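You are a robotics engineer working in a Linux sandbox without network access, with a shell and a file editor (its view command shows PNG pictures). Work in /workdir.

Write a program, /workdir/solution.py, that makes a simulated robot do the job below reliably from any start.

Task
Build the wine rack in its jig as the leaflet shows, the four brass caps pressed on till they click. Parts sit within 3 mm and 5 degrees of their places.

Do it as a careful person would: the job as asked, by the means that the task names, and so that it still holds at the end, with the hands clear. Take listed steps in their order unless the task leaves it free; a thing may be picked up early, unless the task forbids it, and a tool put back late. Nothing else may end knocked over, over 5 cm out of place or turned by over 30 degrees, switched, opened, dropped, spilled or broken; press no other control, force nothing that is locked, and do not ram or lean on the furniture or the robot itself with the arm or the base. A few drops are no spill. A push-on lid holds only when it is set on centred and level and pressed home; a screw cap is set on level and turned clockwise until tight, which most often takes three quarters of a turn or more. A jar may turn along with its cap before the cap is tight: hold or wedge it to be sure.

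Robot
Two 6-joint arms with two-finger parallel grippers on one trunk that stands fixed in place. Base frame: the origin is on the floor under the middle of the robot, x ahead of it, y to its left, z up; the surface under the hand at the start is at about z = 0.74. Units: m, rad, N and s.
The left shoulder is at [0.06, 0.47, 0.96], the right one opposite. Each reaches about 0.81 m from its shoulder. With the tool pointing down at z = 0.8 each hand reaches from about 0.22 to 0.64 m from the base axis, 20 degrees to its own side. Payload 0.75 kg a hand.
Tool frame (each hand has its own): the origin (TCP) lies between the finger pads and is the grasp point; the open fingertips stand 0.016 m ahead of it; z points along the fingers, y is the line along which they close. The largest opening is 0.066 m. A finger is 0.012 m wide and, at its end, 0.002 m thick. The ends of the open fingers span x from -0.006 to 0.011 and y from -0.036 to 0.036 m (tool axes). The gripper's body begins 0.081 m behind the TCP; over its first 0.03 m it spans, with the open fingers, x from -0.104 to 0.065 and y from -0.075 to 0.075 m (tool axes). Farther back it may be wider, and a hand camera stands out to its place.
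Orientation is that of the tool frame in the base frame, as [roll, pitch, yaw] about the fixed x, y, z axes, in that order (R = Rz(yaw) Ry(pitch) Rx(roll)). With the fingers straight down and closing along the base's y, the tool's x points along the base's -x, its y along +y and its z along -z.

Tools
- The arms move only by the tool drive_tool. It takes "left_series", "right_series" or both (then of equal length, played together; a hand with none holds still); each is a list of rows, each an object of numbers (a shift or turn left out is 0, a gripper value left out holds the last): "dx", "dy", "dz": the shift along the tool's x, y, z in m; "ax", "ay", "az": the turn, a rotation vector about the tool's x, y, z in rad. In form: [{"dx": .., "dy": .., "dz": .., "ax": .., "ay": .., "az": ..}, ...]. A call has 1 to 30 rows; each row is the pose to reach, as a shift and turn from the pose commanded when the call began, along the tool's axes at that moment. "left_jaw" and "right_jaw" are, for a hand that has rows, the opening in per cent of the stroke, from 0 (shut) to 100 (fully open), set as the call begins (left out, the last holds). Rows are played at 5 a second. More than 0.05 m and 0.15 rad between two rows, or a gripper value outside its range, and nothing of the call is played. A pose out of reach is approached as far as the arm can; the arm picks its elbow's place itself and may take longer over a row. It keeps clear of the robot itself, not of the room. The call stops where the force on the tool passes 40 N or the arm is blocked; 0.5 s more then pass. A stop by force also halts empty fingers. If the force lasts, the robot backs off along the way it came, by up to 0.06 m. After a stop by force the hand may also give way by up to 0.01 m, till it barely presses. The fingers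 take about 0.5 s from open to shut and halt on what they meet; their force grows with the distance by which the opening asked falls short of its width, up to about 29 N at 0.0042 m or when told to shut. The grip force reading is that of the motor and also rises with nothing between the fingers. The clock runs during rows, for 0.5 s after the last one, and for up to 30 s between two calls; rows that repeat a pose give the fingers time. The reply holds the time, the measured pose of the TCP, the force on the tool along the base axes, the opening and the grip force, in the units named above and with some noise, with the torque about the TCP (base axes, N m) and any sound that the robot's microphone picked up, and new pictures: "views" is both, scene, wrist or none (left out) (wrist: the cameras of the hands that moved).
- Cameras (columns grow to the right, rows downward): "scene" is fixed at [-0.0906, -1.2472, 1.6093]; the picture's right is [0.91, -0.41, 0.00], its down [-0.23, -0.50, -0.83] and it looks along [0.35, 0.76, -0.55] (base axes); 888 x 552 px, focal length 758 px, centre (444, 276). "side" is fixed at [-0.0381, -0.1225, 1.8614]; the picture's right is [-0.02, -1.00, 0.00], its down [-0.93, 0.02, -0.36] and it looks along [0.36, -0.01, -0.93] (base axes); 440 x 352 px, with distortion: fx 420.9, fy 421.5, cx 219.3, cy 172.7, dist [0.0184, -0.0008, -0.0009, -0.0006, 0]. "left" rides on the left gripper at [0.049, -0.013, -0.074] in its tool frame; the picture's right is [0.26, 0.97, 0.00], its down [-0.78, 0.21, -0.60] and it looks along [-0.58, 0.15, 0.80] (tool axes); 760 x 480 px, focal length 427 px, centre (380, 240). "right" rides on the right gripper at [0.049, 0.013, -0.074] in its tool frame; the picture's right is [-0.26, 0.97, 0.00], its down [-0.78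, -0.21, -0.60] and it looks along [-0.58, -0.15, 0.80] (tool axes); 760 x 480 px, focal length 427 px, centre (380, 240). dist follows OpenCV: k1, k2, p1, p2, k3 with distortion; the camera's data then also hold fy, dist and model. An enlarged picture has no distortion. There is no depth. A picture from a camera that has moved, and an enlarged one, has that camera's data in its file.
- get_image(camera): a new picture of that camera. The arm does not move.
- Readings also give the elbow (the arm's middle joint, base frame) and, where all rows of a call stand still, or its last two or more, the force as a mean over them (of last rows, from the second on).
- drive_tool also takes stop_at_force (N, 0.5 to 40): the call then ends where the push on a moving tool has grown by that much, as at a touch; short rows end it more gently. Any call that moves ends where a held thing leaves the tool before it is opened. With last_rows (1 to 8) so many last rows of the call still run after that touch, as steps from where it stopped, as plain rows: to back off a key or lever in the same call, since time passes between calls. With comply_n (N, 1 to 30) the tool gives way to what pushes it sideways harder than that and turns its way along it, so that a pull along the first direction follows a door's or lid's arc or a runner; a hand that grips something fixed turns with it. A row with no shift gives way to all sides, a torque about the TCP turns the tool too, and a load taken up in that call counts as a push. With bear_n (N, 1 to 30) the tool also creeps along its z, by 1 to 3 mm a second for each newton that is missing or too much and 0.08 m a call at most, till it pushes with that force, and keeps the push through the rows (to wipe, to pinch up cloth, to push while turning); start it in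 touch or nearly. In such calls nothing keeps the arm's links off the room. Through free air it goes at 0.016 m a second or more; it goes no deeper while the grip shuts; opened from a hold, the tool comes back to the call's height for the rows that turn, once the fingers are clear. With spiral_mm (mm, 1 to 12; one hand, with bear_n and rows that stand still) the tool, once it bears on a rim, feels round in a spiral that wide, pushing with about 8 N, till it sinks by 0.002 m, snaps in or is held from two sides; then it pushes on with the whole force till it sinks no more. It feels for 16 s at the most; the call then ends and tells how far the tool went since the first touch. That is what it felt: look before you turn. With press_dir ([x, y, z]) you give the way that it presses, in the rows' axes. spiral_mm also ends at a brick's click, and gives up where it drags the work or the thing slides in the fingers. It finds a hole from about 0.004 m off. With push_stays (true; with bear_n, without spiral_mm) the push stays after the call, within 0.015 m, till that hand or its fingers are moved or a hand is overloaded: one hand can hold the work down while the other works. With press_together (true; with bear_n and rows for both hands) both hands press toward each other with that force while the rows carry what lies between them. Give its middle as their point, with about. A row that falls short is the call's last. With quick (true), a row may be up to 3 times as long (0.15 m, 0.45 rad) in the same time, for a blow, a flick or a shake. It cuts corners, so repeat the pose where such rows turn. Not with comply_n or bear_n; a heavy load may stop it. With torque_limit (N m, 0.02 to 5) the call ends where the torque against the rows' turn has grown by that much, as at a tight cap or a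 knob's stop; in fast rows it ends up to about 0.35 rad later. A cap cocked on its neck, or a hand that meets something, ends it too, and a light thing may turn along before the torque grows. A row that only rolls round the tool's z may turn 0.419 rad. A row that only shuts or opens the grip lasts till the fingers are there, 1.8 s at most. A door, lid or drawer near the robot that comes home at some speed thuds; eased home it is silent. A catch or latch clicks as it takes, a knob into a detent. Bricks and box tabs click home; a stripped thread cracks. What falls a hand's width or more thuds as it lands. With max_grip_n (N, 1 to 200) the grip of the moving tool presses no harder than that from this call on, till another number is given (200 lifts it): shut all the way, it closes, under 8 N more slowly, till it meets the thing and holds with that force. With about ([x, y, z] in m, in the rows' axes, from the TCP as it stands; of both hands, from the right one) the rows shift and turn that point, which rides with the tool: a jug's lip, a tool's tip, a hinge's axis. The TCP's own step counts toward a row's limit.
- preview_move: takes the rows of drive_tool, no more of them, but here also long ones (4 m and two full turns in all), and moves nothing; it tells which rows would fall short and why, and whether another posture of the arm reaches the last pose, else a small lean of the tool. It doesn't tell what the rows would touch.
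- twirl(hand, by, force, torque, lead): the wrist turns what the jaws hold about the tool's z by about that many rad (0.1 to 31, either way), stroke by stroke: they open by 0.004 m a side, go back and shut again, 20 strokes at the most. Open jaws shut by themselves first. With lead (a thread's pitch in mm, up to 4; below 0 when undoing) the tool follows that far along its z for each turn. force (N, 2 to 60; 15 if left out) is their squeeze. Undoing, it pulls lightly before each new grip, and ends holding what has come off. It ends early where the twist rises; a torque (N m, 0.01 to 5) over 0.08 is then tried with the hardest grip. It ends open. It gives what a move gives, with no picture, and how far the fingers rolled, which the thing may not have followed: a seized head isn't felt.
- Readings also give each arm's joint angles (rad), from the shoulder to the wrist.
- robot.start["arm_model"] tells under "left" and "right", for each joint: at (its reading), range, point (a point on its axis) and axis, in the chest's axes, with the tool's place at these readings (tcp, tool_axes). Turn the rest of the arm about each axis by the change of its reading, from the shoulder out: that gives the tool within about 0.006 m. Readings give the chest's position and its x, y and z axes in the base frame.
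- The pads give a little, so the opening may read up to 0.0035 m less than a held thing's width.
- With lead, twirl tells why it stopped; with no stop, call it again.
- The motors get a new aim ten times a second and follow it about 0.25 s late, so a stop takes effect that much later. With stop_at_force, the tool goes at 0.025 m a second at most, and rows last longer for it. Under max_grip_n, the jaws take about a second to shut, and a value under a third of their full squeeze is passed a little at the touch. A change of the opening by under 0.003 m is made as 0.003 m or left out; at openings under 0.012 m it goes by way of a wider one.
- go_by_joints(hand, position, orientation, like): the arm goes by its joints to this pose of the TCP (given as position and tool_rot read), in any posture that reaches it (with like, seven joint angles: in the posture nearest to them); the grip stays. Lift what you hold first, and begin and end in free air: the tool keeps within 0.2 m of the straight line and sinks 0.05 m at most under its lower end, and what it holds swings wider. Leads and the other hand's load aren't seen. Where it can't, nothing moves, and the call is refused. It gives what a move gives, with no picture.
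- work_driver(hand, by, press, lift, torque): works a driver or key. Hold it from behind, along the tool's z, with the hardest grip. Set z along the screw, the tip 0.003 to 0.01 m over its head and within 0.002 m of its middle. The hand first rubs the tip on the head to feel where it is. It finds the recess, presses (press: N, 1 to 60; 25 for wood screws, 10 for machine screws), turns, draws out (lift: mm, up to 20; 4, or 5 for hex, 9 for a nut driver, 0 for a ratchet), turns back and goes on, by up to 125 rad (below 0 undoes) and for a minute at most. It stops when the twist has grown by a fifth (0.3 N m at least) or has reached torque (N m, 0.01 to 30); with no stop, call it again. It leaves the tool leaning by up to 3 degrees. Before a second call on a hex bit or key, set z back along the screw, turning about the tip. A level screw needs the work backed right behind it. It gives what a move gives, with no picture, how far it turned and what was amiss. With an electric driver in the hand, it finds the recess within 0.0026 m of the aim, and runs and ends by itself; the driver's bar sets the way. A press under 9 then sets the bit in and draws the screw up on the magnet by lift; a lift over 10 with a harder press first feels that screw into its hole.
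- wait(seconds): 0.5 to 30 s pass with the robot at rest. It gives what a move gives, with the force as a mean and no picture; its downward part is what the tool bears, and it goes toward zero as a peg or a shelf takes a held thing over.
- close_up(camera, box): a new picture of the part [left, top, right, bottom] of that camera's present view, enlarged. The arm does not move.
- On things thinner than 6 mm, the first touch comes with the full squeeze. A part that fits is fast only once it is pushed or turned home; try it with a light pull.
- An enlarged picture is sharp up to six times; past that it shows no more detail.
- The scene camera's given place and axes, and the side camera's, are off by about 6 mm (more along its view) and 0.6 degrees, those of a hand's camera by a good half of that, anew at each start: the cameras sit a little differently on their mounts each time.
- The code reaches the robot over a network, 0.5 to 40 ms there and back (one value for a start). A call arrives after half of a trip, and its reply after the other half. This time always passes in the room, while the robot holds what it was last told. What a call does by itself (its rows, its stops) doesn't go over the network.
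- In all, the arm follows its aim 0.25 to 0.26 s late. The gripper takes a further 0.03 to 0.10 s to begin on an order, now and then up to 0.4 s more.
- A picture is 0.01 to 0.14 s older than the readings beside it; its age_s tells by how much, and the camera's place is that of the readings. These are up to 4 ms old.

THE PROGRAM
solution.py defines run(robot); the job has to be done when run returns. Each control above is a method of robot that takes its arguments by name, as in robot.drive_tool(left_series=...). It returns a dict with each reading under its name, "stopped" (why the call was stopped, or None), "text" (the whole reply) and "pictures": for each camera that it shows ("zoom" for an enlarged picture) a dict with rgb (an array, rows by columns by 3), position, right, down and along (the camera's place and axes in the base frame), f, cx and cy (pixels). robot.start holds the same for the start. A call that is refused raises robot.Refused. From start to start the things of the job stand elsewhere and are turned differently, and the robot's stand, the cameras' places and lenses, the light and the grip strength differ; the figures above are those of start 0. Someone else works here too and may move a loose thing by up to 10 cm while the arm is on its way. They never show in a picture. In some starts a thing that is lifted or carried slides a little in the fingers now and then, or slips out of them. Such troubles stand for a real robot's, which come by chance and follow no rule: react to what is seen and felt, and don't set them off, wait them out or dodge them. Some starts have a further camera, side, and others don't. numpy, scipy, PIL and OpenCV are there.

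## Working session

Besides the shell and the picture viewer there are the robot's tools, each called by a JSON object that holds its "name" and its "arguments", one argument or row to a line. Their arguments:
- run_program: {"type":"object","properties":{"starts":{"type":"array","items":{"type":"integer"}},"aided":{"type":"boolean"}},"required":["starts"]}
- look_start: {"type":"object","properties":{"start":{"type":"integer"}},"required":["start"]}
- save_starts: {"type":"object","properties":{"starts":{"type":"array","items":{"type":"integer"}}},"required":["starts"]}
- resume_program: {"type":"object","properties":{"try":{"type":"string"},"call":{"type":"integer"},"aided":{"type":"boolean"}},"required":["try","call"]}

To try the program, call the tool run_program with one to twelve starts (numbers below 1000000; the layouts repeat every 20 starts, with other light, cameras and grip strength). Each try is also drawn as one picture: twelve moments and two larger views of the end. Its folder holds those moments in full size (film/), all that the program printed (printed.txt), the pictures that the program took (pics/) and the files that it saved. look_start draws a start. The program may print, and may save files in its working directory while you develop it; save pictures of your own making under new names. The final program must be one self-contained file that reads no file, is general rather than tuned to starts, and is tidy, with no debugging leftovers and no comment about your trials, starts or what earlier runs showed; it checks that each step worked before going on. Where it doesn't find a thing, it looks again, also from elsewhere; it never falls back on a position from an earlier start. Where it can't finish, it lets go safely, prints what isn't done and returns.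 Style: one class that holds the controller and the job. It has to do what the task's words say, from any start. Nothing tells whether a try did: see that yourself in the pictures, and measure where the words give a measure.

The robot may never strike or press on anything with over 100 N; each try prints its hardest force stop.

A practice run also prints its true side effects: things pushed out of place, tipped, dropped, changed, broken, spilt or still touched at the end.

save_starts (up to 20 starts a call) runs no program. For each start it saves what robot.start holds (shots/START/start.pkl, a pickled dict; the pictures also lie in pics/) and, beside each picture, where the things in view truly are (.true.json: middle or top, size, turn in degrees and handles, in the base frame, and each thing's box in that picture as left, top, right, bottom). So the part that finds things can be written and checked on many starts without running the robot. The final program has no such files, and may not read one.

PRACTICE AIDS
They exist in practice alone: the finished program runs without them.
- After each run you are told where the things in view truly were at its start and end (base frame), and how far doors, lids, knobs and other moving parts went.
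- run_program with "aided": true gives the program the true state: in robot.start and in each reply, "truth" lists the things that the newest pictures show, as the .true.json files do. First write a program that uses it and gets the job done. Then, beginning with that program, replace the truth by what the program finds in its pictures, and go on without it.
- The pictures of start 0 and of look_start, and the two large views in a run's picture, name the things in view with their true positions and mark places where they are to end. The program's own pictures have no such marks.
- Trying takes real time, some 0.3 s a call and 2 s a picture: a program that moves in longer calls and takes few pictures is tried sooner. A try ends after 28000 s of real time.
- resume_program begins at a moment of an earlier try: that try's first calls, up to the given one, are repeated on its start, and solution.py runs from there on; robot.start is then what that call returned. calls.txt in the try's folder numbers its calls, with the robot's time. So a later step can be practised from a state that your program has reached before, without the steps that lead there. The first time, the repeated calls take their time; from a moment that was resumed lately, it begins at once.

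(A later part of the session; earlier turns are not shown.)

```bash
cd /workdir/dev; cat src/d_job.py src/f_survey.py
```

```text
# ---------------------------------------------------------------- the leaflet's steps and the ways to hold a part

def seat(kind, x, y, z, yaw, depth):
    """A part's place in the rack, and how deep the part goes into what lies below it."""
    return Record(kind=kind, pose=shift(x * MM, y * MM, z * MM) @ turn(2, yaw * DEG), depth=depth * MM)


def layer(bottom, rail_depth, cross_depth):
    z, half = bottom + BAR_HEIGHT / 2, BAR_HEIGHT / 2
    return [seat('rail', PITCH, 0, z, 90, rail_depth), seat('rail', -PITCH, 0, z, 90, rail_depth),
            seat('cross', 0, PITCH, z, 0, cross_depth), seat('cross', 0, -PITCH, z, 0, cross_depth),
            seat('middle', 0, 0, z, 0, half), seat('key', 0, 0, z, 90, half)]


def corners(kind, z, depth):
    return [seat(kind, x * PITCH, y * PITCH, z, 0, depth) for x in (-1, 1) for y in (-1, 1)]


UPPER_LAYER = BAR_HEIGHT + POST_LENGTH
PROUD = 2  # How far a cap stands up till it is pressed.
SEATS = (layer(0, 6, BAR_HEIGHT / 2) + corners('post', BAR_HEIGHT, LOWER_TENON)
         + layer(UPPER_LAYER, UPPER_TENON, UPPER_TENON - BAR_HEIGHT / 2)
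         + corners('cap', UPPER_LAYER + BAR_HEIGHT + PROUD, UPPER_TENON - BAR_HEIGHT - PROUD))
POSTS_IN = 1 + max(index for index, each in enumerate(SEATS) if each.kind == 'post')
PAD = shift(4.75 * MM, 0, 11 * MM)
FINGERTIP = np.array([[-.3, 0, 16], [9.8, 0, 16]]) * MM


def grip_pose(kind, along, height, tilt, roll=0):
    """The jaws in a part's frame, the fingertips' lowest corner at a height over its underside."""
    low = SHAPES[kind].lo[2] + 5 * MM * (abs(np.sin(tilt)) + np.cos(tilt)) + 14 * MM * abs(np.sin(roll))
    return shift(along, 0, low + height) @ turn(0, roll) @ turn(1, np.pi + tilt) @ inverse(PAD)


def lifted(kind, jaws):
    """Where the jaws go on taking a part: back the way they came with a cap, straight up with the others."""
    return jaws @ shift(z=-40 * MM) if kind == 'cap' else shift(z=35 * MM) @ jaws


def laid(shape, attitude):
    """The pose in which a shape that is turned so touches the table, its middle over the origin."""
    corners = carry(attitude, box(shape.lo, shape.hi))
    return shift(*-corners.mean(0)[:2], TABLE_Z - corners[:, 2].min()) @ attitude


def make_handling(kind):
    """How a kind of part is held (poses of the jaws in its frame, with costs), its symmetries and how it may lie."""
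    if kind == 'post':
        places, steepest = [(0, z, (z - 60) / 200) for z in (60, 75, 90, 104)], 66
        attitudes = turn(1, np.array([90, -90]) * DEG)
    elif kind == 'cap':
        places, steepest, attitudes = [(0, 2, 0)], 48, [shift()]
    else:
        places = [(s * x, z, (x / 100) ** 2 + (z - 3) / 10) for s in (-1, 1)
                  for x, z in ((20, 3), (34, 3), (48, 3), (60, 3), (74, 8))]
        steepest, attitudes = 48, turn(0, np.arange(4) * 90 * DEG)
    tilts = np.arange(-steepest, steepest + 1, 6) * DEG
    grips = np.array([grip_pose(kind, x * MM, z * MM, tilt) for x, z, _ in places for tilt in tilts])
    costs = np.array([cost + .5 * (tilt - .1) ** 2 for _, _, cost in places for tilt in tilts])
    shape = SHAPES[kind]
    points, radii = hand_balls(shape.hi[1] - shape.lo[1] + 10 * MM)
    fits = clearance(carry(grips, points), radii, [body(kind, shift())]) > 1.5 * MM
    middle, size = (shape.hi + shape.lo) / 2, (shape.hi - shape.lo)[::-1 if kind == 'post' else 1]
    return Record(kind=kind, grips=grips[fits], costs=costs[fits], width=size[1], opening=size[1] + 10 * MM,
                  turns=turn(2, np.arange(0, 360, 180 if kind in BARS else 15) * DEG),
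                  back=(70 if kind == 'post' else 45) * MM, middle=middle, size=size,
                  rests=np.array([laid(shape, attitude) for attitude in attitudes]))


def regripped(handling, grips, costs=0):
    return Record(**{**vars(handling), 'grips': grips, 'costs': np.zeros(len(grips)) + costs})


HANDLING = {each.kind: make_handling(each.kind) for each in SEATS[:7] + SEATS[-1:]}
# A cap that fell may stand right, upside down or on its side; it is turned over with grips from all round.
CAP_RESTS = np.array([laid(SHAPES['cap'], turn(2, yaw * DEG) @ turn(1, pitch * DEG))
                      for pitch, yaw in [(0, 0), (180, 0)] + [(90, yaw) for yaw in range(0, 360, 30)]])
TUMBLING = regripped(HANDLING['cap'], shift(z=5 * MM) @ turn(1, np.arange(0, 360, 12) * DEG) @ inverse(PAD))
# How unsure a part's pose in the jaws is: on being taken, from look to look, and once it has slid.
TAKEN, CREEP = spread((2, .4, 2), (.5, 1.5, .5)), spread((.7, .15, .7), (.1, .5, .1))
SLIDE = spread((4, .1, 4), (.1, 4, .1))
MOUNTED = spread(4, .3)
SEATED = spread((.8, .8, .3), .3)
YAWS = np.arange(0, 180, 3) * DEG
SURE = .35
DETOUR = 1.2
CARD_LEAN, TIPPING = 25 * DEG, 55 * DEG
# Places on the left to survey the table from (eye x, y, z and target x, y); the right arm mirrors them.
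STATIONS = ((-.15, .11, .33, -.12, .03), (-.19, .3, .33, -.17, .29), (-.13, .38, .36, -.1, .42),
            (-.08, .28, .38, -.04, .28), (.03, .37, .36, .09, .42), (.04, .3, .36, .12, .3), (.1, .14, .34, .17, .1))
# Where about its seat a part is tried, one attempt after the other.
PROBES = np.array([(0, 0), (0, 0), (1, 1), (-1, -1), (1, -1), (-1, 1), (0, 2), (0, -2), (2, 0), (-2, 0)]) * MM
MOST_SETBACKS, MOST_MOVES = 12, 80


    # ------------------------------------------------------------ finding things

    def find_jig(self):
        """Finds the jig, makes it the world's origin and locates both hands by it."""
        for x, y in ((-.1, .17), (-.02, .13), (-.14, .26)):
            views = [self.look_from(arm, np.array([x, side * y, .42]), np.array([x + .1, side * .06, 0]))
                     for arm, side in zip(self.arms, (1, -1))]
            views = [view for view in views if view]
            for view in views:
                self.locate_jaws(view)
            if any(map(self.anchor, views)):
                return [self.observe([view]) for view in views]
        raise RuntimeError('the jig is not to be seen')

    def anchor(self, view):
        """Moves the origin to where a view shows the jig; tells whether it shows."""
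        arm, chance = view.arm, table_map([view], [], 0)
        for _, guess in oblongs(chance[..., PLY], chance[..., TABLE], *BOARD[:2], YAWS[:30] - 45 * DEG, 1):
            self.move_origin(guess)
            expected, errors, cov, self.fixtures = arm.hand.pose, arm.errors.copy(), arm.cov.copy(), [self.jig]
            if self.observe([view]):
                jig, arm.errors, arm.cov = expected @ inverse(arm.hand.pose), errors, cov
                self.move_origin(shift(*jig[:2, 3]) @ turn(2, np.arctan2(*jig[1::-1, 0])))
                return True
            self.move_origin(inverse(guess))
            self.fixtures = []
        return False

    def move_origin(self, pose):
        self.keep_out[0].pose = inverse(pose) @ self.keep_out[0].pose
        for arm in self.arms:
            arm.stand = inverse(pose) @ arm.stand
            self.pose_arm(arm)

    def look_round(self, arm, stations):
        """Views of the table from the stations (eye x, y, z and target x, y) that the arm gets to."""
        views = []
        for station in stations:
            view = self.look_from(arm, np.array(station[:3]), np.r_[station[3:], 0])
            if view:
                self.locate_jaws(view)
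                self.observe([view])
                views.append(self.freeze(view))
        return views

    def tour(self):
        """Views of the whole table, from slightly different places each time."""
        views = []
        for arm, side in zip(self.arms, (1, -1)):
            self.make_way(self.other(arm))
            jitter = self.rng.uniform(-.03, .03, 5) * bool(self.fixtures[1:] or self.setbacks)
            views += self.look_round(arm, np.multiply(STATIONS, [1, side, 1, 1, side]) + jitter)
        return views

    def match(self, views, things, scenery):
        """Fits a guessed thing, and those that ride on it, to the views; tells how well they show there."""
        thing, scenery = things[0], scenery + things
        shown = [len(samples(view, things, scenery, 14).point) for view in views]
        best = [views[k] for k in np.argsort(shown)[::-1][:3] if shown[k] > .2 * max(shown)]
        if not best:
            return 0
        guess = thing.pose
        search(best[0], things, scenery, [thing], self.rng, 400)
        result = fit(best, things, scenery, [thing], [guess], (8, 5, 3, 3))
        thing.cov = result.cov[thing] + lying(thing.pose, 1.5, .5)
        notches = notches_agree(views, thing, scenery) if thing.kind in BARS else 0
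        return result.support * np.mean([filled(best, each, scenery) for each in things]) ** .5 * (1 + notches / 2)

    def find_posts(self, views):
        """Finds the holder with the posts in it."""
        chance, tries = table_map(views, self.things(), TABLE_Z + HOLDER[2] * MM), []
        wood = chance[..., PLY] + chance[..., BEECH] + chance[..., OAK] / 2
        for _, spot in oblongs(wood, chance[..., TABLE], *HOLDER[1::-1], YAWS, 4):
            pose = shift(z=TABLE_Z + HOLDER[2] * MM) @ spot @ turn(2, 90 * DEG)
            holder = body('holder', pose, lying(pose, 10, 3))
            things = [holder] + [body('post', shift(y=y * MM), parent=holder) for y in HOLDER_HOLES]
            tries.append((self.match(views, things, self.things()), things))
        score, things = max(tries, key=lambda row: row[0], default=(0, None))
        if score > SURE:
            self.holder = things[0]
            self.fixtures.append(self.holder)
            self.loose += [body('post', world(post), spread((1, 1, .3), (.4, .4, .01))) for post in things[1:]]

    def find_walls(self, views):
        """Keeps the arms off the leaflet and the other cards, which lean back from the far side of the table."""
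        chance = table_map(views, self.things(), TABLE_Z)
        self.ground = cv2.morphologyEx(np.uint8(chance[..., TABLE] > .5), cv2.MORPH_CLOSE, np.ones((17, 17))) > 0
        self.ground[:, [0, -1]] = False
        card = (cv2.blur(chance[..., CARD], (3, 2)) > .6) & (MAP_GRID[..., 0] > BOARD[0] / 2 * MM)
        strips = card.reshape(len(card), -1, 5).any(2)
        feet = np.where(strips.any(0), MAP_GRID[strips.argmax(0), 0, 0] - 8 * MM, MAP_GRID[-1, 0, 0])
        feet = np.floor(np.minimum(feet, np.median(feet)) / .005) * .005
        firsts = np.flatnonzero(np.diff(feet, prepend=0))
        self.keep_out = [Frame(shift(feet[a], MAP_GRID[0, 5 * a, 1], TABLE_Z) @ turn(1, CARD_LEAN),
                               shape=blocks_shape(((0, 0, 0), (200, 20 * (b - a), 400))))
                         for a, b in zip(firsts, [*firsts[1:], len(feet)])]

    def lacking(self, kind):
        return sum(each.kind == kind for each in SEATS) - sum(thing.kind == kind for thing in self.things())

    def forget_gone(self, views):
        """Forgets the loose parts whose places the views show bare."""
        for part in list(self.loose):
            chances = colours_at(views, part, self.things())
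            if len(chances) > 12 and chances.mean() < .2:
                self.loose.remove(part)
                self.handy.discard(part.kind)

    def accept(self, score, part):
        """Takes a guessed part for real if it shows, is lacking and has room; tells whether it did."""
        if score > SURE and self.lacking(part.kind) > 0 and self.apart(part):
            self.loose.append(part)
        return part in self.loose

    def find_parts(self, views, kinds):
        """Looks on the table for lacking parts of kinds that look alike; notes the places that are in doubt."""
        handling, tries = HANDLING[kinds[0]], []
        length, width, height = handling.size / MM
        length = POST_LENGTH if 'post' in kinds else length
        rests = handling.rests if self.fallen or 'post' in kinds else handling.rests[:1]
        chance = table_map(views, self.things() + self.keep_out, TABLE_Z + .7 * height * MM)
        unseen = ~chance.any(-1)
        inside, around = chance[..., SHAPES[kinds[0]].material] + .12 * unseen, chance[..., TABLE] + unseen
        for score, spot in oblongs(inside, around, length, width, YAWS if length > width else [0],
                                   sum(map(self.lacking, kinds)) + 3):
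            guesses = [body(kind, pose, lying(pose, 10, 2)) for kind in kinds for pose in spot @ rests]
            tries.append((*max([(self.match(views, [guess], self.things()), guess) for guess in guesses],
                               key=lambda row: row[0]), score > .3 and self.on_ground(spot[:3, 3])))
        doubts = [part for score, part, hint in sorted(tries, key=lambda row: -row[0])
                  if not self.accept(score, part) and hint]
        self.lost += doubts[:sum(map(self.lacking, kinds))]

    def on_ground(self, points):
        cells = np.clip((points[..., :2] - MAP_GRID[0, 0]) // MAP_CELL, 0, np.array(self.ground.shape) - 1).astype(int)
        return self.ground[cells[..., 0], cells[..., 1]]

    def apart(self, part):
        """Whether nearly all of a part's body is free of the other known things."""
        points, others = carry(world(part), part.shape.filling), [each for each in self.things() if each is not part]
        return np.mean(clearance(points[:, None], np.zeros(1), others) < -2 * MM) < .1

    def survey(self, views, guesses=()):
        """Brings the known parts into line with the views, trying the guesses, the next seat and the holder first."""
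        if self.holder is None:
            self.find_posts(views)
        if not self.ground.any():
            self.find_walls(views)
        self.forget_gone(views)
        due = SEATS[len(self.built)]
        places = [(due.kind, due.pose)] * bool(self.built) + [('post', pose) for pose in self.sockets()]
        for part in [*guesses, *[body(kind, pose, spread(2, 1)) for kind, pose in places]]:
            if self.lacking(part.kind) > 0:
                self.accept(self.match(views, [part], self.things()) * (not self.on_table(part)), part)
        for kinds in (('rail', 'cross'), ('middle', 'key'), ('cap',), ('post',)):
            if sum(map(self.lacking, kinds)) > 0:
                self.find_parts(views, kinds)

    def look_about(self, place):
        """Views of the surroundings of a place from the nearer arm."""
        arm = min(self.arms, key=lambda each: np.linalg.norm(each.base.pose[:3, 3] - place))
        self.make_way(self.other(arm))
        return self.look_round(arm, [(place[0] + x, place[1] + 1.2 * y, .36, place[0], place[1] + y)
                                     for x, y in ((-.1, -.09), (-.02, 0), (-.1, .09))])

    def seek(self, everywhere):
        """Looks for the parts that aren't known: about where they may be, and once all over the table."""
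        views, toured = [], False
        for _ in range(4):
            guesses, self.lost = self.lost, []
            lacking = any(self.lacking(kind) > 0 for kind in HANDLING)
            if not toured and (everywhere or lacking and not guesses):
                views, toured = views + self.tour(), True
            elif not (lacking and guesses):
                break
            for guess in guesses:
                views += self.look_about(guess.pose[:3, 3])
            self.survey(views, list(filter(self.astray, guesses)))
```

```bash
cd /workdir/dev; cat src/g_plan.py; sed -n 1,260p src/h_work.py
```

```text
    # ------------------------------------------------------------ planning

    def stance_costs(self, arm, handling, jaws, obstacles, worst=1):
        """What it costs to take or leave a part with the jaws at these poses; infinite from worst mm amiss."""
        stages = [lifted(handling.kind, jaws)]
        if obstacles:
            stages += [jaws @ shift(z=-share * handling.back) for share in (0, .5, 1)]
        q, short = self.joints_for(arm, np.array(stages))
        short = short.max(0) / MM
        costs = np.where(short > worst - 1, np.inf, strain(q).max(0) + short)
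        for stage in q if obstacles else ():
            use = np.isfinite(costs)
            room = self.room(arm, stage[use], handling.opening, obstacles, enough=5 * MM) / MM
            costs[use] += np.where(room < -worst, np.inf, (1 - room / 5) ** 2)
        return costs

    def site_costs(self, handling, poses, obstacles=()):
        """The costs of having a part at a pose, or at each of several: by arm, pose, symmetric turn and grip."""
        jaws = (poses[..., None, :, :] @ handling.turns)[..., None, :, :] @ handling.grips
        return np.array([self.stance_costs(arm, handling, jaws, obstacles) for arm in self.arms]) + handling.costs / 2

    def best_move(self, part, handling, taking, leaving, target):
        """The cheapest arm and grip for a move, from the costs at its two ends; after setbacks, also others."""
        costs = taking + leaving.min(1, keepdims=True)
        whims = self.rng.random((len(costs), 1, costs.shape[2])) * 2 * max(self.setbacks - 1, 0)
        a, turned, k = np.unravel_index((costs + whims).argmin(), costs.shape)
        return Record(cost=costs[a, turned, k], arm=self.arms[a], part=part, target=target,
                      grip=handling.turns[turned] @ handling.grips[k])

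    def scene_at(self, index, without=None):
        """The obstacles that there will be when a seat's turn comes."""
        wanted = {each.kind for each in SEATS[index:]}
        present = [thing for thing in self.obstacles()
                   if thing is not without and (thing not in self.loose or thing.kind in wanted)]
        return present + [body(each.kind, each.pose) for each in SEATS[len(self.built):index]]

    def assign(self, kind):
        """The direct moves that fill the open seats of a kind most cheaply, in the seats' order."""
        handling, parts = HANDLING[kind], [part for part in self.loose if part.kind == kind]
        moves = []
        for index in [k for k in range(len(self.built), len(SEATS)) if SEATS[k].kind == kind][:len(parts)]:
            if not moves or SEATS[index - 1].kind != kind:
                takings = [self.site_costs(handling, world(part), self.scene_at(index, part)) for part in parts]
            leaving = self.site_costs(handling, SEATS[index].pose, self.scene_at(index))
            moves.append([self.best_move(part, handling, taking, leaving, SEATS[index])
                          for part, taking in zip(parts, takings)])
        direct = np.array([[move.cost for move in row] for row in moves]).reshape(len(moves), len(parts))
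        costs = np.minimum(direct, 2 * DETOUR)
        costs[:1] += 10 * np.isinf(direct[:1]) * (kind == 'post')
        return [moves[i][k] for i, k in zip(*linear_sum_assignment(costs))]

    def skewed_grip(self, part, obstacles):
        """A way to hold, a little askew, a part that no square grip reaches."""
        handling, bar = HANDLING[part.kind], part.kind in BARS
        hi = np.array([np.pi, .09 if bar else 3 * MM, 6 * MM, 48 * DEG, 15 * DEG])
        lo = np.array([-np.pi, -hi[1], 2 * MM, -60 * DEG, -15 * DEG])
        choices = []
        for arm in self.arms:
            trials = self.rng.uniform(lo, hi, (1500, 5))
            for scale in (.06, .04, .02, .01, 0):
                yaws = np.round(trials[:, 0] / np.pi) * np.pi if bar else trials[:, 0]
                grips = turn(2, yaws) @ np.array([grip_pose(part.kind, *row[1:]) for row in trials])
                costs = self.stance_costs(arm, handling, world(part) @ grips, obstacles, 15 if scale else 2)
                costs += ((trials / hi)[:, [1, 2, 4]] ** 2).sum(1)
                best = np.argsort(costs)[:30]
                jitter = scale * (hi - lo) * self.rng.normal(size=(240, 5))
                trials = np.clip(np.tile(trials[best], (8, 1)) + jitter, lo, hi)
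            choices.append((grips[best[0]], costs[best[0]]))
        grips, costs = map(np.array, zip(*choices))
        taking = np.full((2, len(handling.turns), 2), np.inf)
        taking[[0, 1], 0, [0, 1]] = costs
        return regripped(handling, grips), taking

    def free_spots(self, part, obstacles):
        """Poses on the table at which the part would lie clear of everything."""
        places = MAP_GRID[::6, ::6][self.ground[::6, ::6]]
        poses = np.array([shift(x, y) @ turn(2, np.copysign(90 * DEG, y)) for x, y in places]).reshape(-1, 4, 4)
        poses, shape = poses @ HANDLING[part.kind].rests[0], part.shape
        points = carry(poses, np.r_[shape.filling, skin(box(shape.lo - 8 * MM, shape.hi + 8 * MM), .015)])
        others = [thing for thing in obstacles if thing not in (part, self.table)]
        clear = clearance(points, np.zeros(points.shape[1]), others) > 5 * MM
        return poses[clear & self.on_ground(points).all(1)]

    @staticmethod
    def tipping(bar, roll, spots):
        """Shallow grips for a bar that lies rolled, and poses on one edge from which it tips toward lying right."""
        square = HANDLING[bar.kind]
        grips = turn(0, -roll) @ shift(z=8 * MM) @ square.turns[:, None] @ square.grips
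        handling = regripped(square, grips.reshape(-1, 4, 4), np.tile(square.costs, 2))
        return handling, shift(z=3.5 * MM) @ spots @ turn(0, roll - np.copysign(TIPPING, roll))

    def detour(self, part, target):
        """The move to a spot on the table from which the part can go on to its seat when that one's turn comes."""
        index = [each is target for each in SEATS].index(True)
        now, later = self.scene_at(len(self.built), part), self.scene_at(index, part)
        square = handling = HANDLING[part.kind]
        spots = drops = self.free_spots(part, now + later)
        roll = np.arctan2(*part.pose[2, 1:3])
        if part.kind in BARS and abs(roll) > TIPPING:
            spots = np.r_[spots, spots @ turn(2, np.pi)]
            handling, drops = self.tipping(part, roll, spots)
        taking, best = self.site_costs(handling, part.pose, now), Record(cost=np.inf)
        if taking.min() > 2 * DETOUR and part.kind == 'cap' and part.pose[2, 2] < .9:
            spots = drops = spots @ inverse(CAP_RESTS[0]) @ CAP_RESTS[2]
            handling, taking = TUMBLING, self.site_costs(TUMBLING, part.pose, now)
        elif taking.min() > 2 * DETOUR and part.kind != 'post' and handling is square:
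            handling, taking = min((handling, taking), self.skewed_grip(part, now), key=lambda way: way[1].min())
        if taking.min() == np.inf or not len(spots):
            return best
        leaving = self.site_costs(square, target.pose, later).min(1, keepdims=True)
        estimate = sum((self.site_costs(way, poses) + end[:, None]).min((0, 2, 3)) for way, poses, end in
                       ((handling, drops, taking.min(1, keepdims=True)), (square, spots, leaving)))
        estimate += DETOUR + np.linalg.norm(spots[:, :2, 3] - part.pose[:2, 3], axis=1) / 2
        for _ in range(25):
            k = estimate.argmin()
            if estimate[k] + .2 >= best.cost:
                break
            move = self.best_move(part, handling, taking, self.site_costs(handling, drops[k], now),
                                  Record(kind=part.kind, pose=drops[k], depth=0))
            move.cost += DETOUR + (self.site_costs(square, spots[k], later) + leaving).min()
            best = move if move.cost < best.cost else best
            estimate += np.linalg.norm(spots[:, :2, 3] - spots[k, :2, 3], axis=1) < .05
            estimate[k] = np.inf
        return best

    @staticmethod
    def on_table(part):
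        handling = HANDLING[part.kind]
        return carry(part.pose, handling.middle)[2] < TABLE_Z + handling.width / 2 + 3 * MM

    def sockets(self):
        return [self.holder.pose @ shift(y=y * MM) for y in HOLDER_HOLES] if self.holder else []

    def astray(self, part):
        """Whether a loose part is elsewhere than on the table or in the holder."""
        return not (self.on_table(part) or any(np.abs(T - part.pose)[:3, 3].max() < 5 * MM for T in self.sockets()))

    @staticmethod
    def on_jig(part):
        inside = np.abs(carry(part.pose, part.shape.points)[:, :2]) < (np.array(BOARD[:2]) / 2 - 5) * MM
        return inside.all(1).any()

    def rescue(self, part):
        """The move that takes a part to the next seat of its kind or to a free spot, or None."""
        target = next(each for each in SEATS[len(self.built):] if each.kind == part.kind)
        handling, obstacles = HANDLING[part.kind], self.scene_at(len(self.built), part)
        moves = [self.detour(part, target)]
        if target is SEATS[len(self.built)]:
            moves.append(self.best_move(part, handling, self.site_costs(handling, part.pose, obstacles),
                                        self.site_costs(handling, target.pose, obstacles), target))
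        move = min(moves, key=lambda each: each.cost)
        return move if move.cost < np.inf else None

    def can_wait(self, move):
        """Whether a cap that is hard to take now will be easier to take once the holder is empty."""
        if move.part.kind != 'cap' or len(self.built) >= POSTS_IN or move.cost < 3 * DETOUR:
            return False
        return self.skewed_grip(move.part, self.scene_at(POSTS_IN, move.part))[1].min() + DETOUR + .3 < move.cost

    def plan(self):
        """The next move: for a part that is in the way or that the rack would shut in, else for the next seat."""
        kind = SEATS[len(self.built)].kind
        for part in filter(self.astray, self.loose):
            return self.rescue(part)
        for move in filter(None, map(self.rescue, filter(self.on_jig, self.loose))):
            return move
        for later in ('cap', *BARS) if kind == 'post' else ('cap',):
            if later not in self.handy and later != kind:
                awkward = [move for move in self.assign(later) if move.cost > 2 * DETOUR]
                for move in awkward:
                    detour = self.detour(move.part, move.target)
                    if detour.cost < move.cost and not self.can_wait(detour):
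                        return detour
                if not awkward:
                    self.handy.add(later)
        moves = self.assign(kind)
        for move in moves[:1]:
            if move.cost > 2 * DETOUR and (self.on_table(move.part) or move.cost == np.inf):
                move = min(move, self.detour(move.part, move.target), key=lambda each: each.cost)
            if move.cost < np.inf:
                return move
        return next(filter(None, (self.rescue(move.part) for move in moves[1:])), None)

    # ------------------------------------------------------------ taking a part

    def take(self, move):
        """Picks a part up; tells whether the hand holds it."""
        arm, part, handling = move.arm, move.part, HANDLING[move.part.kind]
        marks, grasp = carry(part.pose, part.shape.marks), part.pose @ move.grip
        stages = np.array([grasp @ shift(z=-handling.back), grasp, lifted(part.kind, grasp)])
        if not self.travel(arm, self.joints_for(arm, stages)[0], handling.opening):
            return False
        view = self.picture(arm)
        if part.kind == 'cap' and self.fallen and self.on_table(part):
            self.observe([view])
            reconsider(view, part, self.things(), shift(*carry(part.pose, handling.middle)[:2]) @ CAP_RESTS)
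        if not (self.observe([view], part) and self.apart(part)):
            return self.lose(part)
        if part.kind in BARS and self.on_table(part):
            reconsider(view, part, self.things(), [part.pose @ shift(k * 6 * MM) for k in range(-17, 18)])
        if self.seated(part) or np.linalg.norm(carry(part.pose, part.shape.marks) - marks, axis=1).max() > 5 * MM:
            self.handy.discard(part.kind)
            return False
        grasp = part.pose @ move.grip
        if self.settle(arm, grasp @ shift(z=-handling.back / 2), 2 * MM, 2) and self.settle(arm, grasp, 1.2 * MM, 4):
            self.set_jaws(arm, 0)
            if self.grips(arm, part):
                return self.lift(arm, part, move.grip)
            self.set_jaws(arm, handling.opening)
        self.withdraw(arm, handling)
        return False

    @staticmethod
    def grips(arm, part):
        return -4.5 * MM < arm.width - HANDLING[part.kind].width < 3 * MM

    def lift(self, arm, part, grip):
        """Raises the gripped part, which squares itself between the pads; tells whether it stays in the hand."""
        pose = inverse(world(arm.jaws)) @ part.pose
        closing = pose[:3, :3] @ (grip[:3, 1].round() if part.kind in BARS else unit(grip[:3, 1] * [1, 1, 0]))
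        part.pose = PAD @ step_pose(np.r_[0, 0, 0, np.cross(closing, [0, 1, 0])]) @ inverse(PAD) @ pose
        part.pose[1, 3] = 0
        self.loose.remove(part)
        part.parent, arm.held, arm.grip.pose, arm.grip.cov = arm.grip, part, shift(), TAKEN
        self.drive(arm, self.line(arm, lifted(part.kind, world(arm.jaws))))
        if self.grips(arm, part) and not self.observe([self.picture(arm)], part):
            arm.grip.cov = TAKEN + SLIDE
        return self.grips(arm, part)

    def withdraw(self, arm, handling):
        self.drive(arm, self.line(arm, world(arm.jaws) @ shift(z=-handling.back)))

    # ------------------------------------------------------------ putting it in its place

    def place_for(self, target):
        """A seat's pose, shifted and turned to suit the parts below it as they were seen."""
        marks = carry(target.pose, SHAPES[target.kind].marks)
        below = np.concatenate([carry(part.pose, part.shape.marks) for part in self.built[::-1]] + [np.ones((1, 3))])
        distance = np.linalg.norm(marks[:, None] + [0, 0, target.depth] - below, axis=2)
        meets = distance.min(1) < 25 * MM
        if not meets.any():
            return target.pose
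        levers = marks[meets] - marks[meets].mean(0)
        offsets = (below[distance.argmin(1)] - marks)[meets] * [1, 1, 0]
        yaw = np.cross(levers, offsets)[:, 2].sum() / ((levers ** 2).sum() + 1e-6)
        return shift(*offsets.mean(0)) @ target.pose @ turn(2, yaw)

    def post_watcher(self, arm, marks, postures):
        """Takes an arm to where it sees the marks, clear of the other arm in these postures; tells whether it is."""
        worker, focus, crowd = self.other(arm), marks.mean(0), []
        for q in postures:
            frames, jaws = self.true_links(worker, q), self.jaws_at(worker, q)
            poses = [jaws @ part.pose for part in worker.fingers + [worker.palm]] + [frames[3], frames[1]]
            crowd.append([Frame(pose, shape=part.shape) for pose, part in zip(poses, self.parts_of(worker))])
        toward = np.arctan2(*(arm.base.pose[:3, 3] - focus)[1::-1])
        eyes = [focus + carry(turn(2, toward + side * DEG) @ turn(1, -rise * DEG), [distance, 0, 0])
                for side in range(-60, 61, 20) for rise in (30, 42, 55) for distance in (.24, .29, .34)]
        q = np.r_[[arm.q], self.viewpoints(arm, eyes, focus, 17 * DEG)]
        q = q[self.room(arm, q, arm.width, sum(crowd, []), enough=.05) > .035]
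        cameras = self.true_links(arm, q)[6] @ arm.camera.pose
        local = carry(inverse(cameras), marks)
        pixels = local[..., :2] / local[..., 2:] * arm.lens.f + arm.lens.centre
        bare = cast(Record(**vars(arm.lens), blinds=arm.fingers), pixels.reshape(-1, 2) + [0, 30], [])[2] < 0
        framed = ((pixels > 40) & (pixels < arm.lens.size - 40)).all(2) & bare.reshape(pixels.shape[:2])
        sights = cameras[:, None, :3, 3] - marks
        rays = marks[:, None] + unit(sights)[:, :, None] * np.arange(.03, .2, .01)[:, None]
        shut = [part for part in self.built if part.kind == 'post'] + crowd[1]
        free = clearance(rays.reshape(-1, *rays.shape[2:]), np.zeros(rays.shape[2]), shut).reshape(framed.shape)
        cost = (2 * (1 - framed * np.clip(free / .01, 0, 1)).mean(1) + 5 * np.linalg.norm(sights, axis=2).mean(1)
                + np.abs(unit(sights)[..., 2] - .6).mean(1) + strain(q) / 2 + .03 * np.abs(q - arm.q).sum(1)
                - .3 * (q == arm.q).all(1))
        return any((goal == arm.q).all() or self.travel(arm, [goal]) for goal in q[np.argsort(cost)[:4]])

    def inspect(self, arm, part, watcher, thorough=False):
        """Looks at a part from the working hand and, enlarged, from the watching one; tells whether it shows."""
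        views = [self.picture(arm)]
        if watcher:
            marks = carry(world(part), box(part.shape.lo, part.shape.hi))
            pixels = project(watcher.lens, marks)[0]
            zoom = np.clip((watcher.lens.size / (np.ptp(pixels, axis=0) + 100)).min(), 1, 2.2)
            views.append(self.picture(watcher, (pixels.min(0) + pixels.max(0)) / 2, zoom))
        return self.observe(views, part, thorough)

    def put(self, arm, target):
        """Carries the held part to its place and sets it in; tells whether it is there."""
        part, handling, probe, self.clicked = arm.held, HANDLING[target.kind], PROBES[0], False
        stances = target.pose @ handling.turns @ inverse(arm.grip.pose @ part.pose)
        turned = handling.turns[self.stance_costs(arm, handling, stances, self.obstacles(), 8).argmin()]

        def goal(height):
            return shift(*probe, height) @ self.place_for(target) @ turned @ inverse(arm.grip.pose @ part.pose)

        postures = self.joints_for(arm, np.array([goal(target.depth + 25 * MM), goal(target.depth), goal(0),
                                                  goal(0) @ shift(z=-handling.back)]))[0]
        if not self.travel(arm, postures):
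            return False
        marks = carry(shift(z=target.depth) @ target.pose, part.shape.marks)
        seen = not target.depth and self.inspect(arm, part, None)
        watcher = self.other(arm) if not seen and self.post_watcher(self.other(arm), marks, postures) else None
        if not target.depth:
            if not seen:
                self.inspect(arm, part, watcher)
            return self.set_down(arm, goal, watcher) and self.release(arm, target, watcher)
        for probe in PROBES:
            if not (self.hover(arm, goal, target, watcher) and self.inspect(arm, part, watcher)):
                return False
            if self.enter(arm, goal, target, watcher) and self.lower(arm, goal, watcher):
                return self.release(arm, target, watcher)
            rise = self.miss(arm, goal(target.depth + 15 * MM))[:, 2].max()
            self.drive(arm, self.line(arm, shift(z=max(rise, 0)) @ world(arm.jaws)))
        return False

    def set_down(self, arm, goal, watcher):
        """Lowers the held part onto the table; tells whether it is down."""
        self.settle(arm, goal(6 * MM), 1.5 * MM, 2)
        self.inspect(arm, arm.held, watcher)
        self.settle(arm, goal(0), 1.2 * MM, 2)
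        return self.miss(arm, goal(0))[:, 2].max() > -4 * MM and self.grips(arm, arm.held)

    def hover(self, arm, goal, target, watcher):
        """Brings the held part level just over its seat, unless it has slid so far that the hand would not fit."""
        if not (self.grips(arm, arm.held) and self.inspect(arm, arm.held, watcher)):
            return False
        if self.room(arm, self.joints_for(arm, goal(0)[None])[0], arm.width, self.obstacles())[0] < -2.5 * MM:
            return False
        if np.ptp(self.miss(arm, goal(0))[:, 2]) > 6 * MM:
            self.settle(arm, goal(target.depth + 15 * MM), 2 * MM, 2)
        self.settle(arm, goal(target.depth + 6 * MM), 1.5 * MM, 2)
        return self.grips(arm, arm.held)

    def enter(self, arm, goal, target, watcher):
        """Dips the held part lightly into its seat, anew from above where it meets a rim; tells whether it is in."""
        entry, aside = target.depth - 5 * MM, np.zeros(2)
        for _ in range(5):
            over, down = [shift(*aside) @ goal(height) for height in (target.depth + 3 * MM, entry)]
            self.drive(arm, np.r_[self.line(arm, over), self.line(arm, down, 3 * MM, over)])
            miss = self.miss(arm, goal(entry))
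            if -miss[:, 2].mean() < 2.7 * MM:
                return self.reached(arm, goal, entry, watcher)
            aside += np.clip(.7 * miss.mean(0)[:2], -2 * MM, 2 * MM)
        return False

    def reached(self, arm, goal, height, watcher):
        """Whether the pictures show both ends of the held part down at a height over its seat."""
        return self.inspect(arm, arm.held, watcher, True) and -self.miss(arm, goal(height))[:, 2].min() < 2.7 * MM

    def lower(self, arm, goal, watcher):
        """Lets the held part down from the mouth of its seat; tells whether it is home."""
        for _ in range(3):
            if -self.miss(arm, goal(0))[:, 2].min() < 1.5 * MM:
                return True
            self.drive(arm, self.line(arm, goal(-1 * MM), 5 * MM))
            if self.reached(arm, goal, 0, watcher):
                return True
        return False

    def release(self, arm, target, watcher):
        """Lets go of the held part, draws back and presses a cap home; tells whether the part is in its place."""
        part, handling = arm.held, HANDLING[target.kind]
        part.pose, part.cov, part.parent, arm.held = world(part), spread(1.5, 1), None, None
        self.loose.append(part)
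        self.set_jaws(arm, handling.opening)
        self.withdraw(arm, handling)
        seen = self.inspect(arm, part, watcher, True)
        if target is not SEATS[len(self.built)]:
            tipped = part.kind in BARS and target.pose[2, 2] < .99
            return self.rest(part) if seen and not tipped else self.lose(part)
        if part.kind == 'cap':
            if not (self.clicked or self.press(arm, part)):
                return self.lose(part)
            part.pose = self.place_for(target) @ shift(z=-PROUD * MM)
            return self.adopt(part, part.pose)
        return self.seated(part) if seen else self.lose(part)

    def rest(self, part):
        """Makes a part that was set on the table lie on it exactly; tells whether it is there or in the holder."""
        if self.on_table(part):
            upright, middle = part.pose[2, 2] > .7, carry(part.pose, HANDLING[part.kind].middle)
            yaw = np.arctan2(*part.pose[1::-1, 0 if upright else 2])
            part.pose = shift(*middle[:2]) @ turn(2, yaw) @ laid(part.shape, turn(1, 0 if upright else 90 * DEG))
            part.cov = lying(part.pose, 1.5, .5)
        return not self.astray(part)

    def seated(self, part):
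        """Whether a loose wooden part lies in the next seat, which makes it one of the rack."""
        target = SEATS[len(self.built)]
        poses = target.pose @ HANDLING[target.kind].turns
        pose = poses[np.abs(poses - part.pose).sum((1, 2)).argmin()]
        off = np.abs(carry(part.pose, part.shape.marks) - carry(pose, part.shape.marks)).max()
        return part.kind == target.kind != 'cap' and off < 3.5 * MM and self.adopt(part, pose)

    def adopt(self, part, pose):
        self.loose.remove(part)
        self.built.append(part)
        self.seats[part], part.cov = Frame(pose), SEATED
        return True

    def press(self, arm, cap):
        """Presses a cap home with the shut fingertips; tells whether it clicked."""
        start = world(arm.jaws)
        tip = FINGERTIP[carry(start, FINGERTIP)[:, 2].argmin()]
        self.set_jaws(arm, 0)
        for _ in range(3):
            goal = shift(*carry(cap.pose, [0, 0, CAP_HEIGHT * MM]) - carry(start, tip)) @ start
            over = shift(z=6 * MM) @ goal
            if self.settle(arm, over, 1.2 * MM, 4):
                self.drive(arm, self.line(arm, shift(z=-1 * MM) @ goal, 3 * MM))
                self.push(arm, goal, tip)
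            self.drive(arm, np.r_[self.line(arm, over), self.line(arm, start, start=over)])
            if self.clicked or not self.observe([self.picture(arm)], cap):
                break
        return self.clicked

    def push(self, arm, goal, tip):
        """Bears straight down with a fingertip, harder and harder, till there is a click or the tip strays."""
        slack = np.zeros(6)
        for force in range(3, 28, 3):
            miss = carry(goal, tip) - carry(world(arm.jaws), tip)
            if self.clicked or np.hypot(*miss[:2]) > 6 * MM or miss[2] > 10 * MM:
                break
            q = self.joints_for(arm, shift(z=-miss[2]) @ goal)[0]
            frames, lead = links(q), leads(q) + arm.leads
            give = -force * rises(frames, carry(frames[6], tip)) / STIFFNESS
            slack += .7 * (q - arm.q)
            aim = q + slack + give + lead.mean(0) + np.tanh(give / .004) * (lead[1] - lead[0]) / 2
            if self.play(arm, [aim] * 3)['stopped']:
                break

    def lose(self, part):
        """Gives a part up for lost, keeping in mind where it was last."""
        self.lost.append(body(part.kind, world(part), spread(4, 2)))
        self.fallen |= self.astray(self.lost[-1])
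        self.handy.discard(part.kind)
        self.loose = [each for each in self.loose if each is not part]
        for arm in self.arms:
            arm.held = None if arm.held is part else arm.held
        return False

    def set_aside(self, arm):
        """Puts the held part down where it can be taken again: a post in the holder, else on the table."""
        part, handling, obstacles = arm.held, HANDLING[arm.held.kind], self.obstacles()
        sockets = [T for T in self.sockets() if part.kind == 'post' and self.apart(body('post', T))]
```

```bash
cd /workdir/dev; cat w_dev.py; cat mont.py; ls ../runs/034_start86/pics | wc -l; ls ../runs/034_start86/pics | tail -5;  ls ../runs/034_start84/pics | wc -l
```

```text
import pickle, time, sys, types, os, traceback, io
_m=types.ModuleType('rackdev'); _m.Frame=Frame; Frame.__module__='rackdev'; sys.modules['rackdev']=_m
class _P(pickle.Pickler):
    def persistent_id(self,o):
        if isinstance(o,Record):
            for k,v in SHAPES.items():
                if o is v: return ('shape',k)
            for k,v in enumerate(SEATS):
                if o is v: return ('seat',k)
class _U(pickle.Unpickler):
    def persistent_load(self,p): return SHAPES[p[1]] if p[0]=='shape' else SEATS[p[1]]
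class Counter:
    def __init__(s,robot,log): s.r=robot; s.n=0; s.log=log; s.start=robot.start; s.Refused=robot.Refused; s.t=0; s.all=[]; s.drives=[]
    def __getattr__(s,name):
        def call(**k):
            s.n+=1; w=time.time(); r=getattr(s.r,name)(**k); s.t=r.get('time',s.t); s.last=r
            s.all.append((s.n,name,time.time()-w,k,{a:b for a,b in r.items() if a!='pictures'},{c:camera_pose(p) for c,p in r.get('pictures',{}).items()}))
            if r.get('stopped'): s.log('   STOP',r['stopped'][:90])
            if 'out of reach' in r['text']: s.log('   STOP SHORT',r['text'].split('out of reach')[1][:150].split(chr(10))[0])
            if r.get('heard'): s.log('   HEARD',r['heard'])
            return r
        return call
def mm(v): return str((np.asarray(v)/MM).round(1).tolist()).replace(' ','')
def overlay(view,things):
    im=np.ascontiguousarray(view.rgb[...,::-1].astype(np.uint8))
    s=samples(view,things,things,5)
    for p,k in zip(s.pixel,s.thing): cv2.circle(im,(int(round(p[0]*16)),int(round(p[1]*16))),8,(255,0,255) if things[k].parent else (255,255,0),-1,cv2.LINE_AA,4)
    return im
class Dev(RackBuilder):
    def log(self,*a): print('%d %.0f'%(self.robot.n,self.robot.t),*a,file=self.f,flush=True)
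    def state(self): return {k:v for k,v in vars(self).items() if k not in('robot','f','dip','pushing')}|dict(calls=self.robot.n)
    def save(self,name,extra=None):
        with open(name,'wb') as f: _P(f).dump((self.state(),extra))
    def shows(self,views,part,result):
        k=self.things().index(part); self.note+=' [sup %.2f part %d,%d/%d fill %.2f]'%(result.support,result.found[:,k].sum(),result.crisp[:,k].sum(),result.due[:,k].sum(),filled(views,part,self.things()))
        return super().shows(views,part,result)
    def observe(self,views,part=None,thorough=False):
        e=[v.arm.hand.pose for v in views]; t=time.process_time(); self.note=''
        if KEEP and part: self.save('obs%d.pkl'%self.robot.n,([Record(**{**vars(v),'chance':None,'rgb':cv2.imencode('.jpg',v.rgb.astype(np.uint8),[1,97])[1]}) for v in views],part,thorough))
        if part: mover=part.parent or part; p=mover.pose
        ok=super().observe(views,part,thorough)
        out=[]
        for v,x in zip(views,e):
            d=pose_step(inverse(x)@v.arm.hand.pose); out.append('%s %.1fmm %.2fd'%(v.arm.name[0],np.linalg.norm(d[:3])/MM,np.linalg.norm(d[3:])/DEG))
        if part: d=pose_step(inverse(p)@mover.pose); out.append('part %s %s'%(mm(d[:3]),(d[3:]/DEG).round(1).tolist()))
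        self.log('  obs',ok,*out,self.note,'%.1fs'%(time.process_time()-t))
        ims=[cv2.resize(overlay(v,self.things()),(760,480)) for v in views]
        cv2.imwrite('o%04d.jpg'%self.robot.n,np.hstack(ims),[1,85])
        return ok
    def settle(self,arm,goal,*a):
        n=self.robot.n; ok=super().settle(arm,goal,*a); m=self.miss(arm,goal); self.log('  settle',ok,self.robot.n-n,mm(m[[0,-1]])); return ok
    def enter(self,arm,goal,target,watcher):
        self.dip=lambda:self.log('  dip',mm(self.miss(arm,goal(target.depth))[[0,-1]]))
        self.dip()
        ok=super().enter(arm,goal,target,watcher); del self.dip; self.log(' enter',ok,mm(self.miss(arm,goal(target.depth))[[0,-1]])); return ok
    def drive(self,arm,path,learning=False,**k):
        q0,f0=arm.q.copy(),arm.leads.copy()
        r=super().drive(arm,path,learning,**k)
        self.robot.drives.append((self.robot.n,arm.name,q0,np.array(path),f0,arm.q.copy(),learning,bool(arm.held),None if arm.aim is None else arm.aim.copy()))
        if hasattr(self,'dip'): self.dip()
        return r
    def lower(self,arm,goal,watcher):
        ok=super().lower(arm,goal,watcher); self.log(' lower',ok,mm(self.miss(arm,goal(0))[[0,-1]])); return ok
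    def release(self,arm,target,watcher):
        p=arm.held; ok=super().release(arm,target,watcher); self.log(' release',ok,mm(p.pose[:3,3]-target.pose[:3,3])); return ok
    def post_watcher(self,arm,marks,postures):
        t=time.process_time(); ok=super().post_watcher(arm,marks,postures); self.log(' watcher',ok,mm(world(arm.camera)[:3,3]-marks.mean(0)),'%.1fs'%(time.process_time()-t)); return ok
    def travel(self,arm,postures,width=None):
        ok=super().travel(arm,postures,width)
        if not ok: self.log('  travel failed',arm.name,(arm.q-postures[0]).round(2)); self.save('route%d.pkl'%self.robot.n,(arm,postures,width))
        return ok
    def plan(self):
        self.save('state%d.pkl'%self.robot.n); pickle.dump(self.robot.all,open('all.pkl','wb')); pickle.dump(self.robot.drives,open('drives.pkl','wb'))
        if len(self.built)>=UNTIL: raise SystemError('until')
        t=time.process_time(); m=super().plan()
        if m is None: self.log('PLAN none'); return m
        g=m.grip@PAD
        self.log('PLAN',len(self.built),m.part.kind,m.arm.name,'cost %.1f tilt %.0f roll %.0f'%(m.cost,np.degrees(np.arctan2(g[2,0],-g[2,2])),np.degrees(g[2,1])),'at',mm(g[:3,3]),'from',mm(m.part.pose[:3,3]),'to',mm(m.target.pose[:3,3]),'%.1fs'%(time.process_time()-t)); return m
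    def take(self,move):
        ok=super().take(move); self.log(' take',ok,'width',mm(move.arm.width)); return ok
    def push(self,arm,goal,tip):
        self.pushing=lambda r:self.log('  push',mm(carry(goal,tip)-carry(world(arm.jaws),tip)),(pose_step(inverse(goal)@world(arm.jaws))[3:]/DEG).round(1).tolist(),r[arm.name+'_contact_force'],((arm.aim-arm.q-(leads(arm.q)+arm.leads).mean(0))*1e3).round().astype(int).tolist() if arm.aim is not None else '')
        f=links(arm.q); self.log('  levers',rises(f,carry(f[6],tip)).round(2).tolist())
        super().push(arm,goal,tip); del self.pushing
    def play(self,*a,**k):
        r=super().play(*a,**k)
        if hasattr(self,'pushing'): self.pushing(r)
        return r
    def press(self,arm,cap):
        ok=super().press(arm,cap); self.log(' press',ok); return ok
    def lose(self,part):
        self.log(' LOSE',part.kind,mm(world(part)[:3,3])); return super().lose(part)
    def survey(self,views,guesses=()):
        if self.built or self.loose: self.save('views%d.pkl'%self.robot.n,[Record(**{**vars(v),'chance':None,'rgb':cv2.imencode('.jpg',v.rgb.astype(np.uint8),[1,97])[1]}) for v in views])
        super().survey(views,guesses); self.log('survey',[k for k in HANDLING if self.lacking(k)],[(g.kind,mm(g.pose[:3,3])) for g in self.lost])
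    def let_go(self,arm): self.log(' LETGO'); super().let_go(arm)
    def set_aside(self,arm): self.log(' ASIDE'); super().set_aside(arm)
    def build(self):
        try: super().build()
        except Exception: self.log('EXC',traceback.format_exc()[-1200:]); raise
    def __init__(self,robot):
        self.f=open('dbg.txt','w'); r=Counter(robot,self.log)
        if RESUME:
            vars(self).update(_U(open(RESUME,'rb')).load()[0]); self.robot=r; r.n=self.calls; vars(self).setdefault('fallen',True)
        else:
            self.robot=r; super().__init__(r)
    def go(self):
        try: self.build() if RESUME else self.run()
        except Exception: self.log(traceback.format_exc()[-1200:])
        pickle.dump(self.robot.all,open('all.pkl','wb')); pickle.dump(self.robot.drives,open('drives.pkl','wb')); self.log('END built',len(self.built),'cpu %.0f'%time.process_time()); print('built',len(self.built))
RESUME=None
KEEP=True
UNTIL=99
def run(robot): Dev(robot).go()
import sys, cv2, numpy as np
def mont(files, out, cols=3, scale=1.0, labels=None):
    ims=[cv2.imread(f) if isinstance(f,str) else f for f in files]
    h=max(i.shape[0] for i in ims); w=max(i.shape[1] for i in ims)
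    rows=(len(ims)+cols-1)//cols
    M=np.zeros((rows*h,cols*w,3),np.uint8)
    for k,i in enumerate(ims):
        i=i.copy()
        if labels: cv2.putText(i,str(labels[k]),(5,22),0,0.7,(0,255,255),2)
        M[k//cols*h:k//cols*h+i.shape[0],k%cols*w:k%cols*w+i.shape[1]]=i
    if scale!=1: M=cv2.resize(M,None,fx=scale,fy=scale,interpolation=cv2.INTER_AREA if scale<1 else cv2.INTER_CUBIC)
    cv2.imwrite(out,M)
if __name__=='__main__':
    mont(sys.argv[4:],sys.argv[1],int(sys.argv[2]),float(sys.argv[3]),labels=[f.split('/')[-1][:14] for f in sys.argv[4:]])
450
717_right.png
720_right.json
720_right.png
724_right.json
724_right.png
934
```

```bash
cd /workdir/runs/034_start86; awk '{printf "%s:%s:%s ", $1,$2,substr($4,1,3)}' calls.txt | cut -c1-200000 | tr ' ' '\n' | sed -n '470,675p' | tr '\n' ' '; echo; ls pics/*.png | xargs -n1 basename | tail -75 | tr '\n' ' '
```

```text
470:825.0:get 471:859.5:dri 472:864.0:dri 473:866.6:dri 474:867.3:go_ 475:867.3:get 476:873.6:dri 477:875.7:dri 478:876.4:go_ 479:880.7:dri 480:881.4:go_ 481:881.5:get 482:885.3:dri 483:886.0:go_ 484:886.1:get 485:889.0:dri 486:889.7:go_ 487:889.7:get 488:892.6:dri 489:893.4:go_ 490:893.4:get 491:896.2:dri 492:897.0:go_ 493:897.0:get 494:899.4:dri 495:900.1:go_ 496:900.2:get 497:903.4:dri 498:904.1:go_ 499:904.1:get 500:909.5:dri 501:910.2:go_ 502:913.6:dri 503:914.3:go_ 504:914.3:get 505:918.1:dri 506:918.8:go_ 507:918.8:get 508:921.8:dri 509:922.5:go_ 510:922.5:get 511:926.2:dri 512:927.0:go_ 513:927.0:get 514:930.3:dri 515:931.0:go_ 516:931.1:get 517:933.8:dri 518:934.5:go_ 519:934.6:get 520:938.2:dri 521:938.9:go_ 522:939.0:get 523:943.7:dri 524:944.4:go_ 525:948.7:dri 526:949.5:go_ 527:949.5:get 528:952.4:dri 529:953.2:go_ 530:953.2:get 531:956.5:dri 532:957.2:go_ 533:957.3:get 534:991.4:dri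 535:992.1:go_ 536:992.2:get 537:996.0:dri 538:996.8:go_ 539:996.8:get 540:1000.1:dri 541:1000.8:go_ 542:1000.9:get 543:1003.9:dri 544:1004.6:go_ 545:1004.6:get 546:1008.0:dri 547:1008.7:go_ 548:1008.8:get 549:1011.2:dri 550:1011.9:go_ 551:1011.9:get 552:1015.9:dri 553:1016.6:go_ 554:1016.6:get 555:1021.7:dri 556:1022.8:dri 557:1023.5:go_ 558:1026.8:dri 559:1027.6:go_ 560:1027.6:get 561:1032.5:dri 562:1033.2:go_ 563:1033.3:get 564:1036.4:dri 565:1037.2:go_ 566:1037.2:get 567:1040.0:dri 568:1040.7:go_ 569:1040.8:get 570:1044.2:dri 571:1044.9:go_ 572:1045.0:get 573:1047.7:dri 574:1048.4:go_ 575:1048.4:get 576:1052.1:dri 577:1052.8:go_ 578:1052.9:get 579:1086.2:dri 580:1086.9:go_ 581:1091.6:dri 582:1092.5:dri 583:1093.2:go_ 584:1093.3:get 585:1097.0:dri 586:1097.8:go_ 587:1097.8:get 588:1101.0:dri 589:1101.7:go_ 590:1101.7:get 591:1104.5:dri 592:1105.2:go_ 593:1105.3:get 594:1108.1:dri 595:1108.9:go_ 596:1108.9:get 597:1111.3:dri 598:1112.1:go_ 599:1112.1:get 600:1115.4:dri 601:1116.2:go_ 602:1116.2:get 603:1121.5:dri 604:1122.6:dri 605:1123.3:go_ 606:1126.9:dri 607:1127.6:go_ 608:1127.6:get 609:1132.8:dri 610:1133.5:go_ 611:1133.6:get 612:1136.6:dri 613:1137.3:go_ 614:1137.3:get 615:1141.2:dri 616:1141.9:go_ 617:1141.9:get 618:1145.2:dri 619:1145.9:go_ 620:1145.9:get 621:1148.6:dri 622:1149.3:go_ 623:1149.3:get 624:1153.2:dri 625:1153.9:go_ 626:1153.9:get 627:1187.8:dri 628:1188.6:go_ 629:1193.2:dri 630:1193.9:dri 631:1194.7:go_ 632:1194.7:get 633:1198.4:dri 634:1199.2:go_ 635:1199.2:get 636:1202.1:dri 637:1202.8:go_ 638:1202.9:get 639:1205.9:dri 640:1206.6:go_ 641:1206.6:get 642:1209.8:dri 643:1210.5:go_ 644:1210.5:get 645:1212.9:dri 646:1213.7:go_ 647:1213.7:get 648:1216.7:dri 649:1217.5:go_ 650:1217.5:get 651:1222.7:dri 652:1223.4:go_ 653:1226.7:dri 654:1227.4:go_ 655:1227.4:get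 656:1232.4:dri 657:1233.1:go_ 658:1233.1:get 659:1236.0:dri 660:1236.8:go_ 661:1236.8:get 662:1239.6:dri 663:1240.3:go_ 664:1240.4:get 665:1243.5:dri 666:1244.2:go_ 667:1244.2:get 668:1246.8:dri 669:1247.5:go_ 670:1247.5:get 671:1251.0:dri 672:1251.7:go_ 673:1251.7:get 674:1285.2:dri 675:1286.0:go_ 
475_right.png 476_zoom.png 479_right.png 480_zoom.png 482_right.png 483_zoom.png 485_right.png 486_zoom.png 489_right.png 490_zoom.png 494_left.png 499_left.png 508_left.png 511_left.png 514_left.png 520_right.png 526_left.png 529_left.png 532_left.png 535_left.png 538_left.png 541_left.png 544_left.png 550_right.png 553_right.png 556_right.png 559_right.png 562_right.png 565_right.png 568_right.png 573_left.png 576_left.png 579_left.png 583_left.png 586_left.png 589_left.png 592_left.png 595_left.png 598_left.png 601_left.png 607_right.png 610_right.png 613_right.png 616_right.png 620_right.png 623_right.png 626_right.png 632_left.png 635_left.png 639_left.png 642_left.png 645_left.png 648_left.png 651_left.png 657_right.png 660_right.png 663_right.png 666_right.png 669_right.png 672_right.png 675_right.png 682_left.png 685_left.png 688_left.png 691_left.png 694_left.png 697_left.png 700_left.png 705_right.png 708_right.png 711_right.png 714_right.png 717_right.png 720_right.png 724_right.png 
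```

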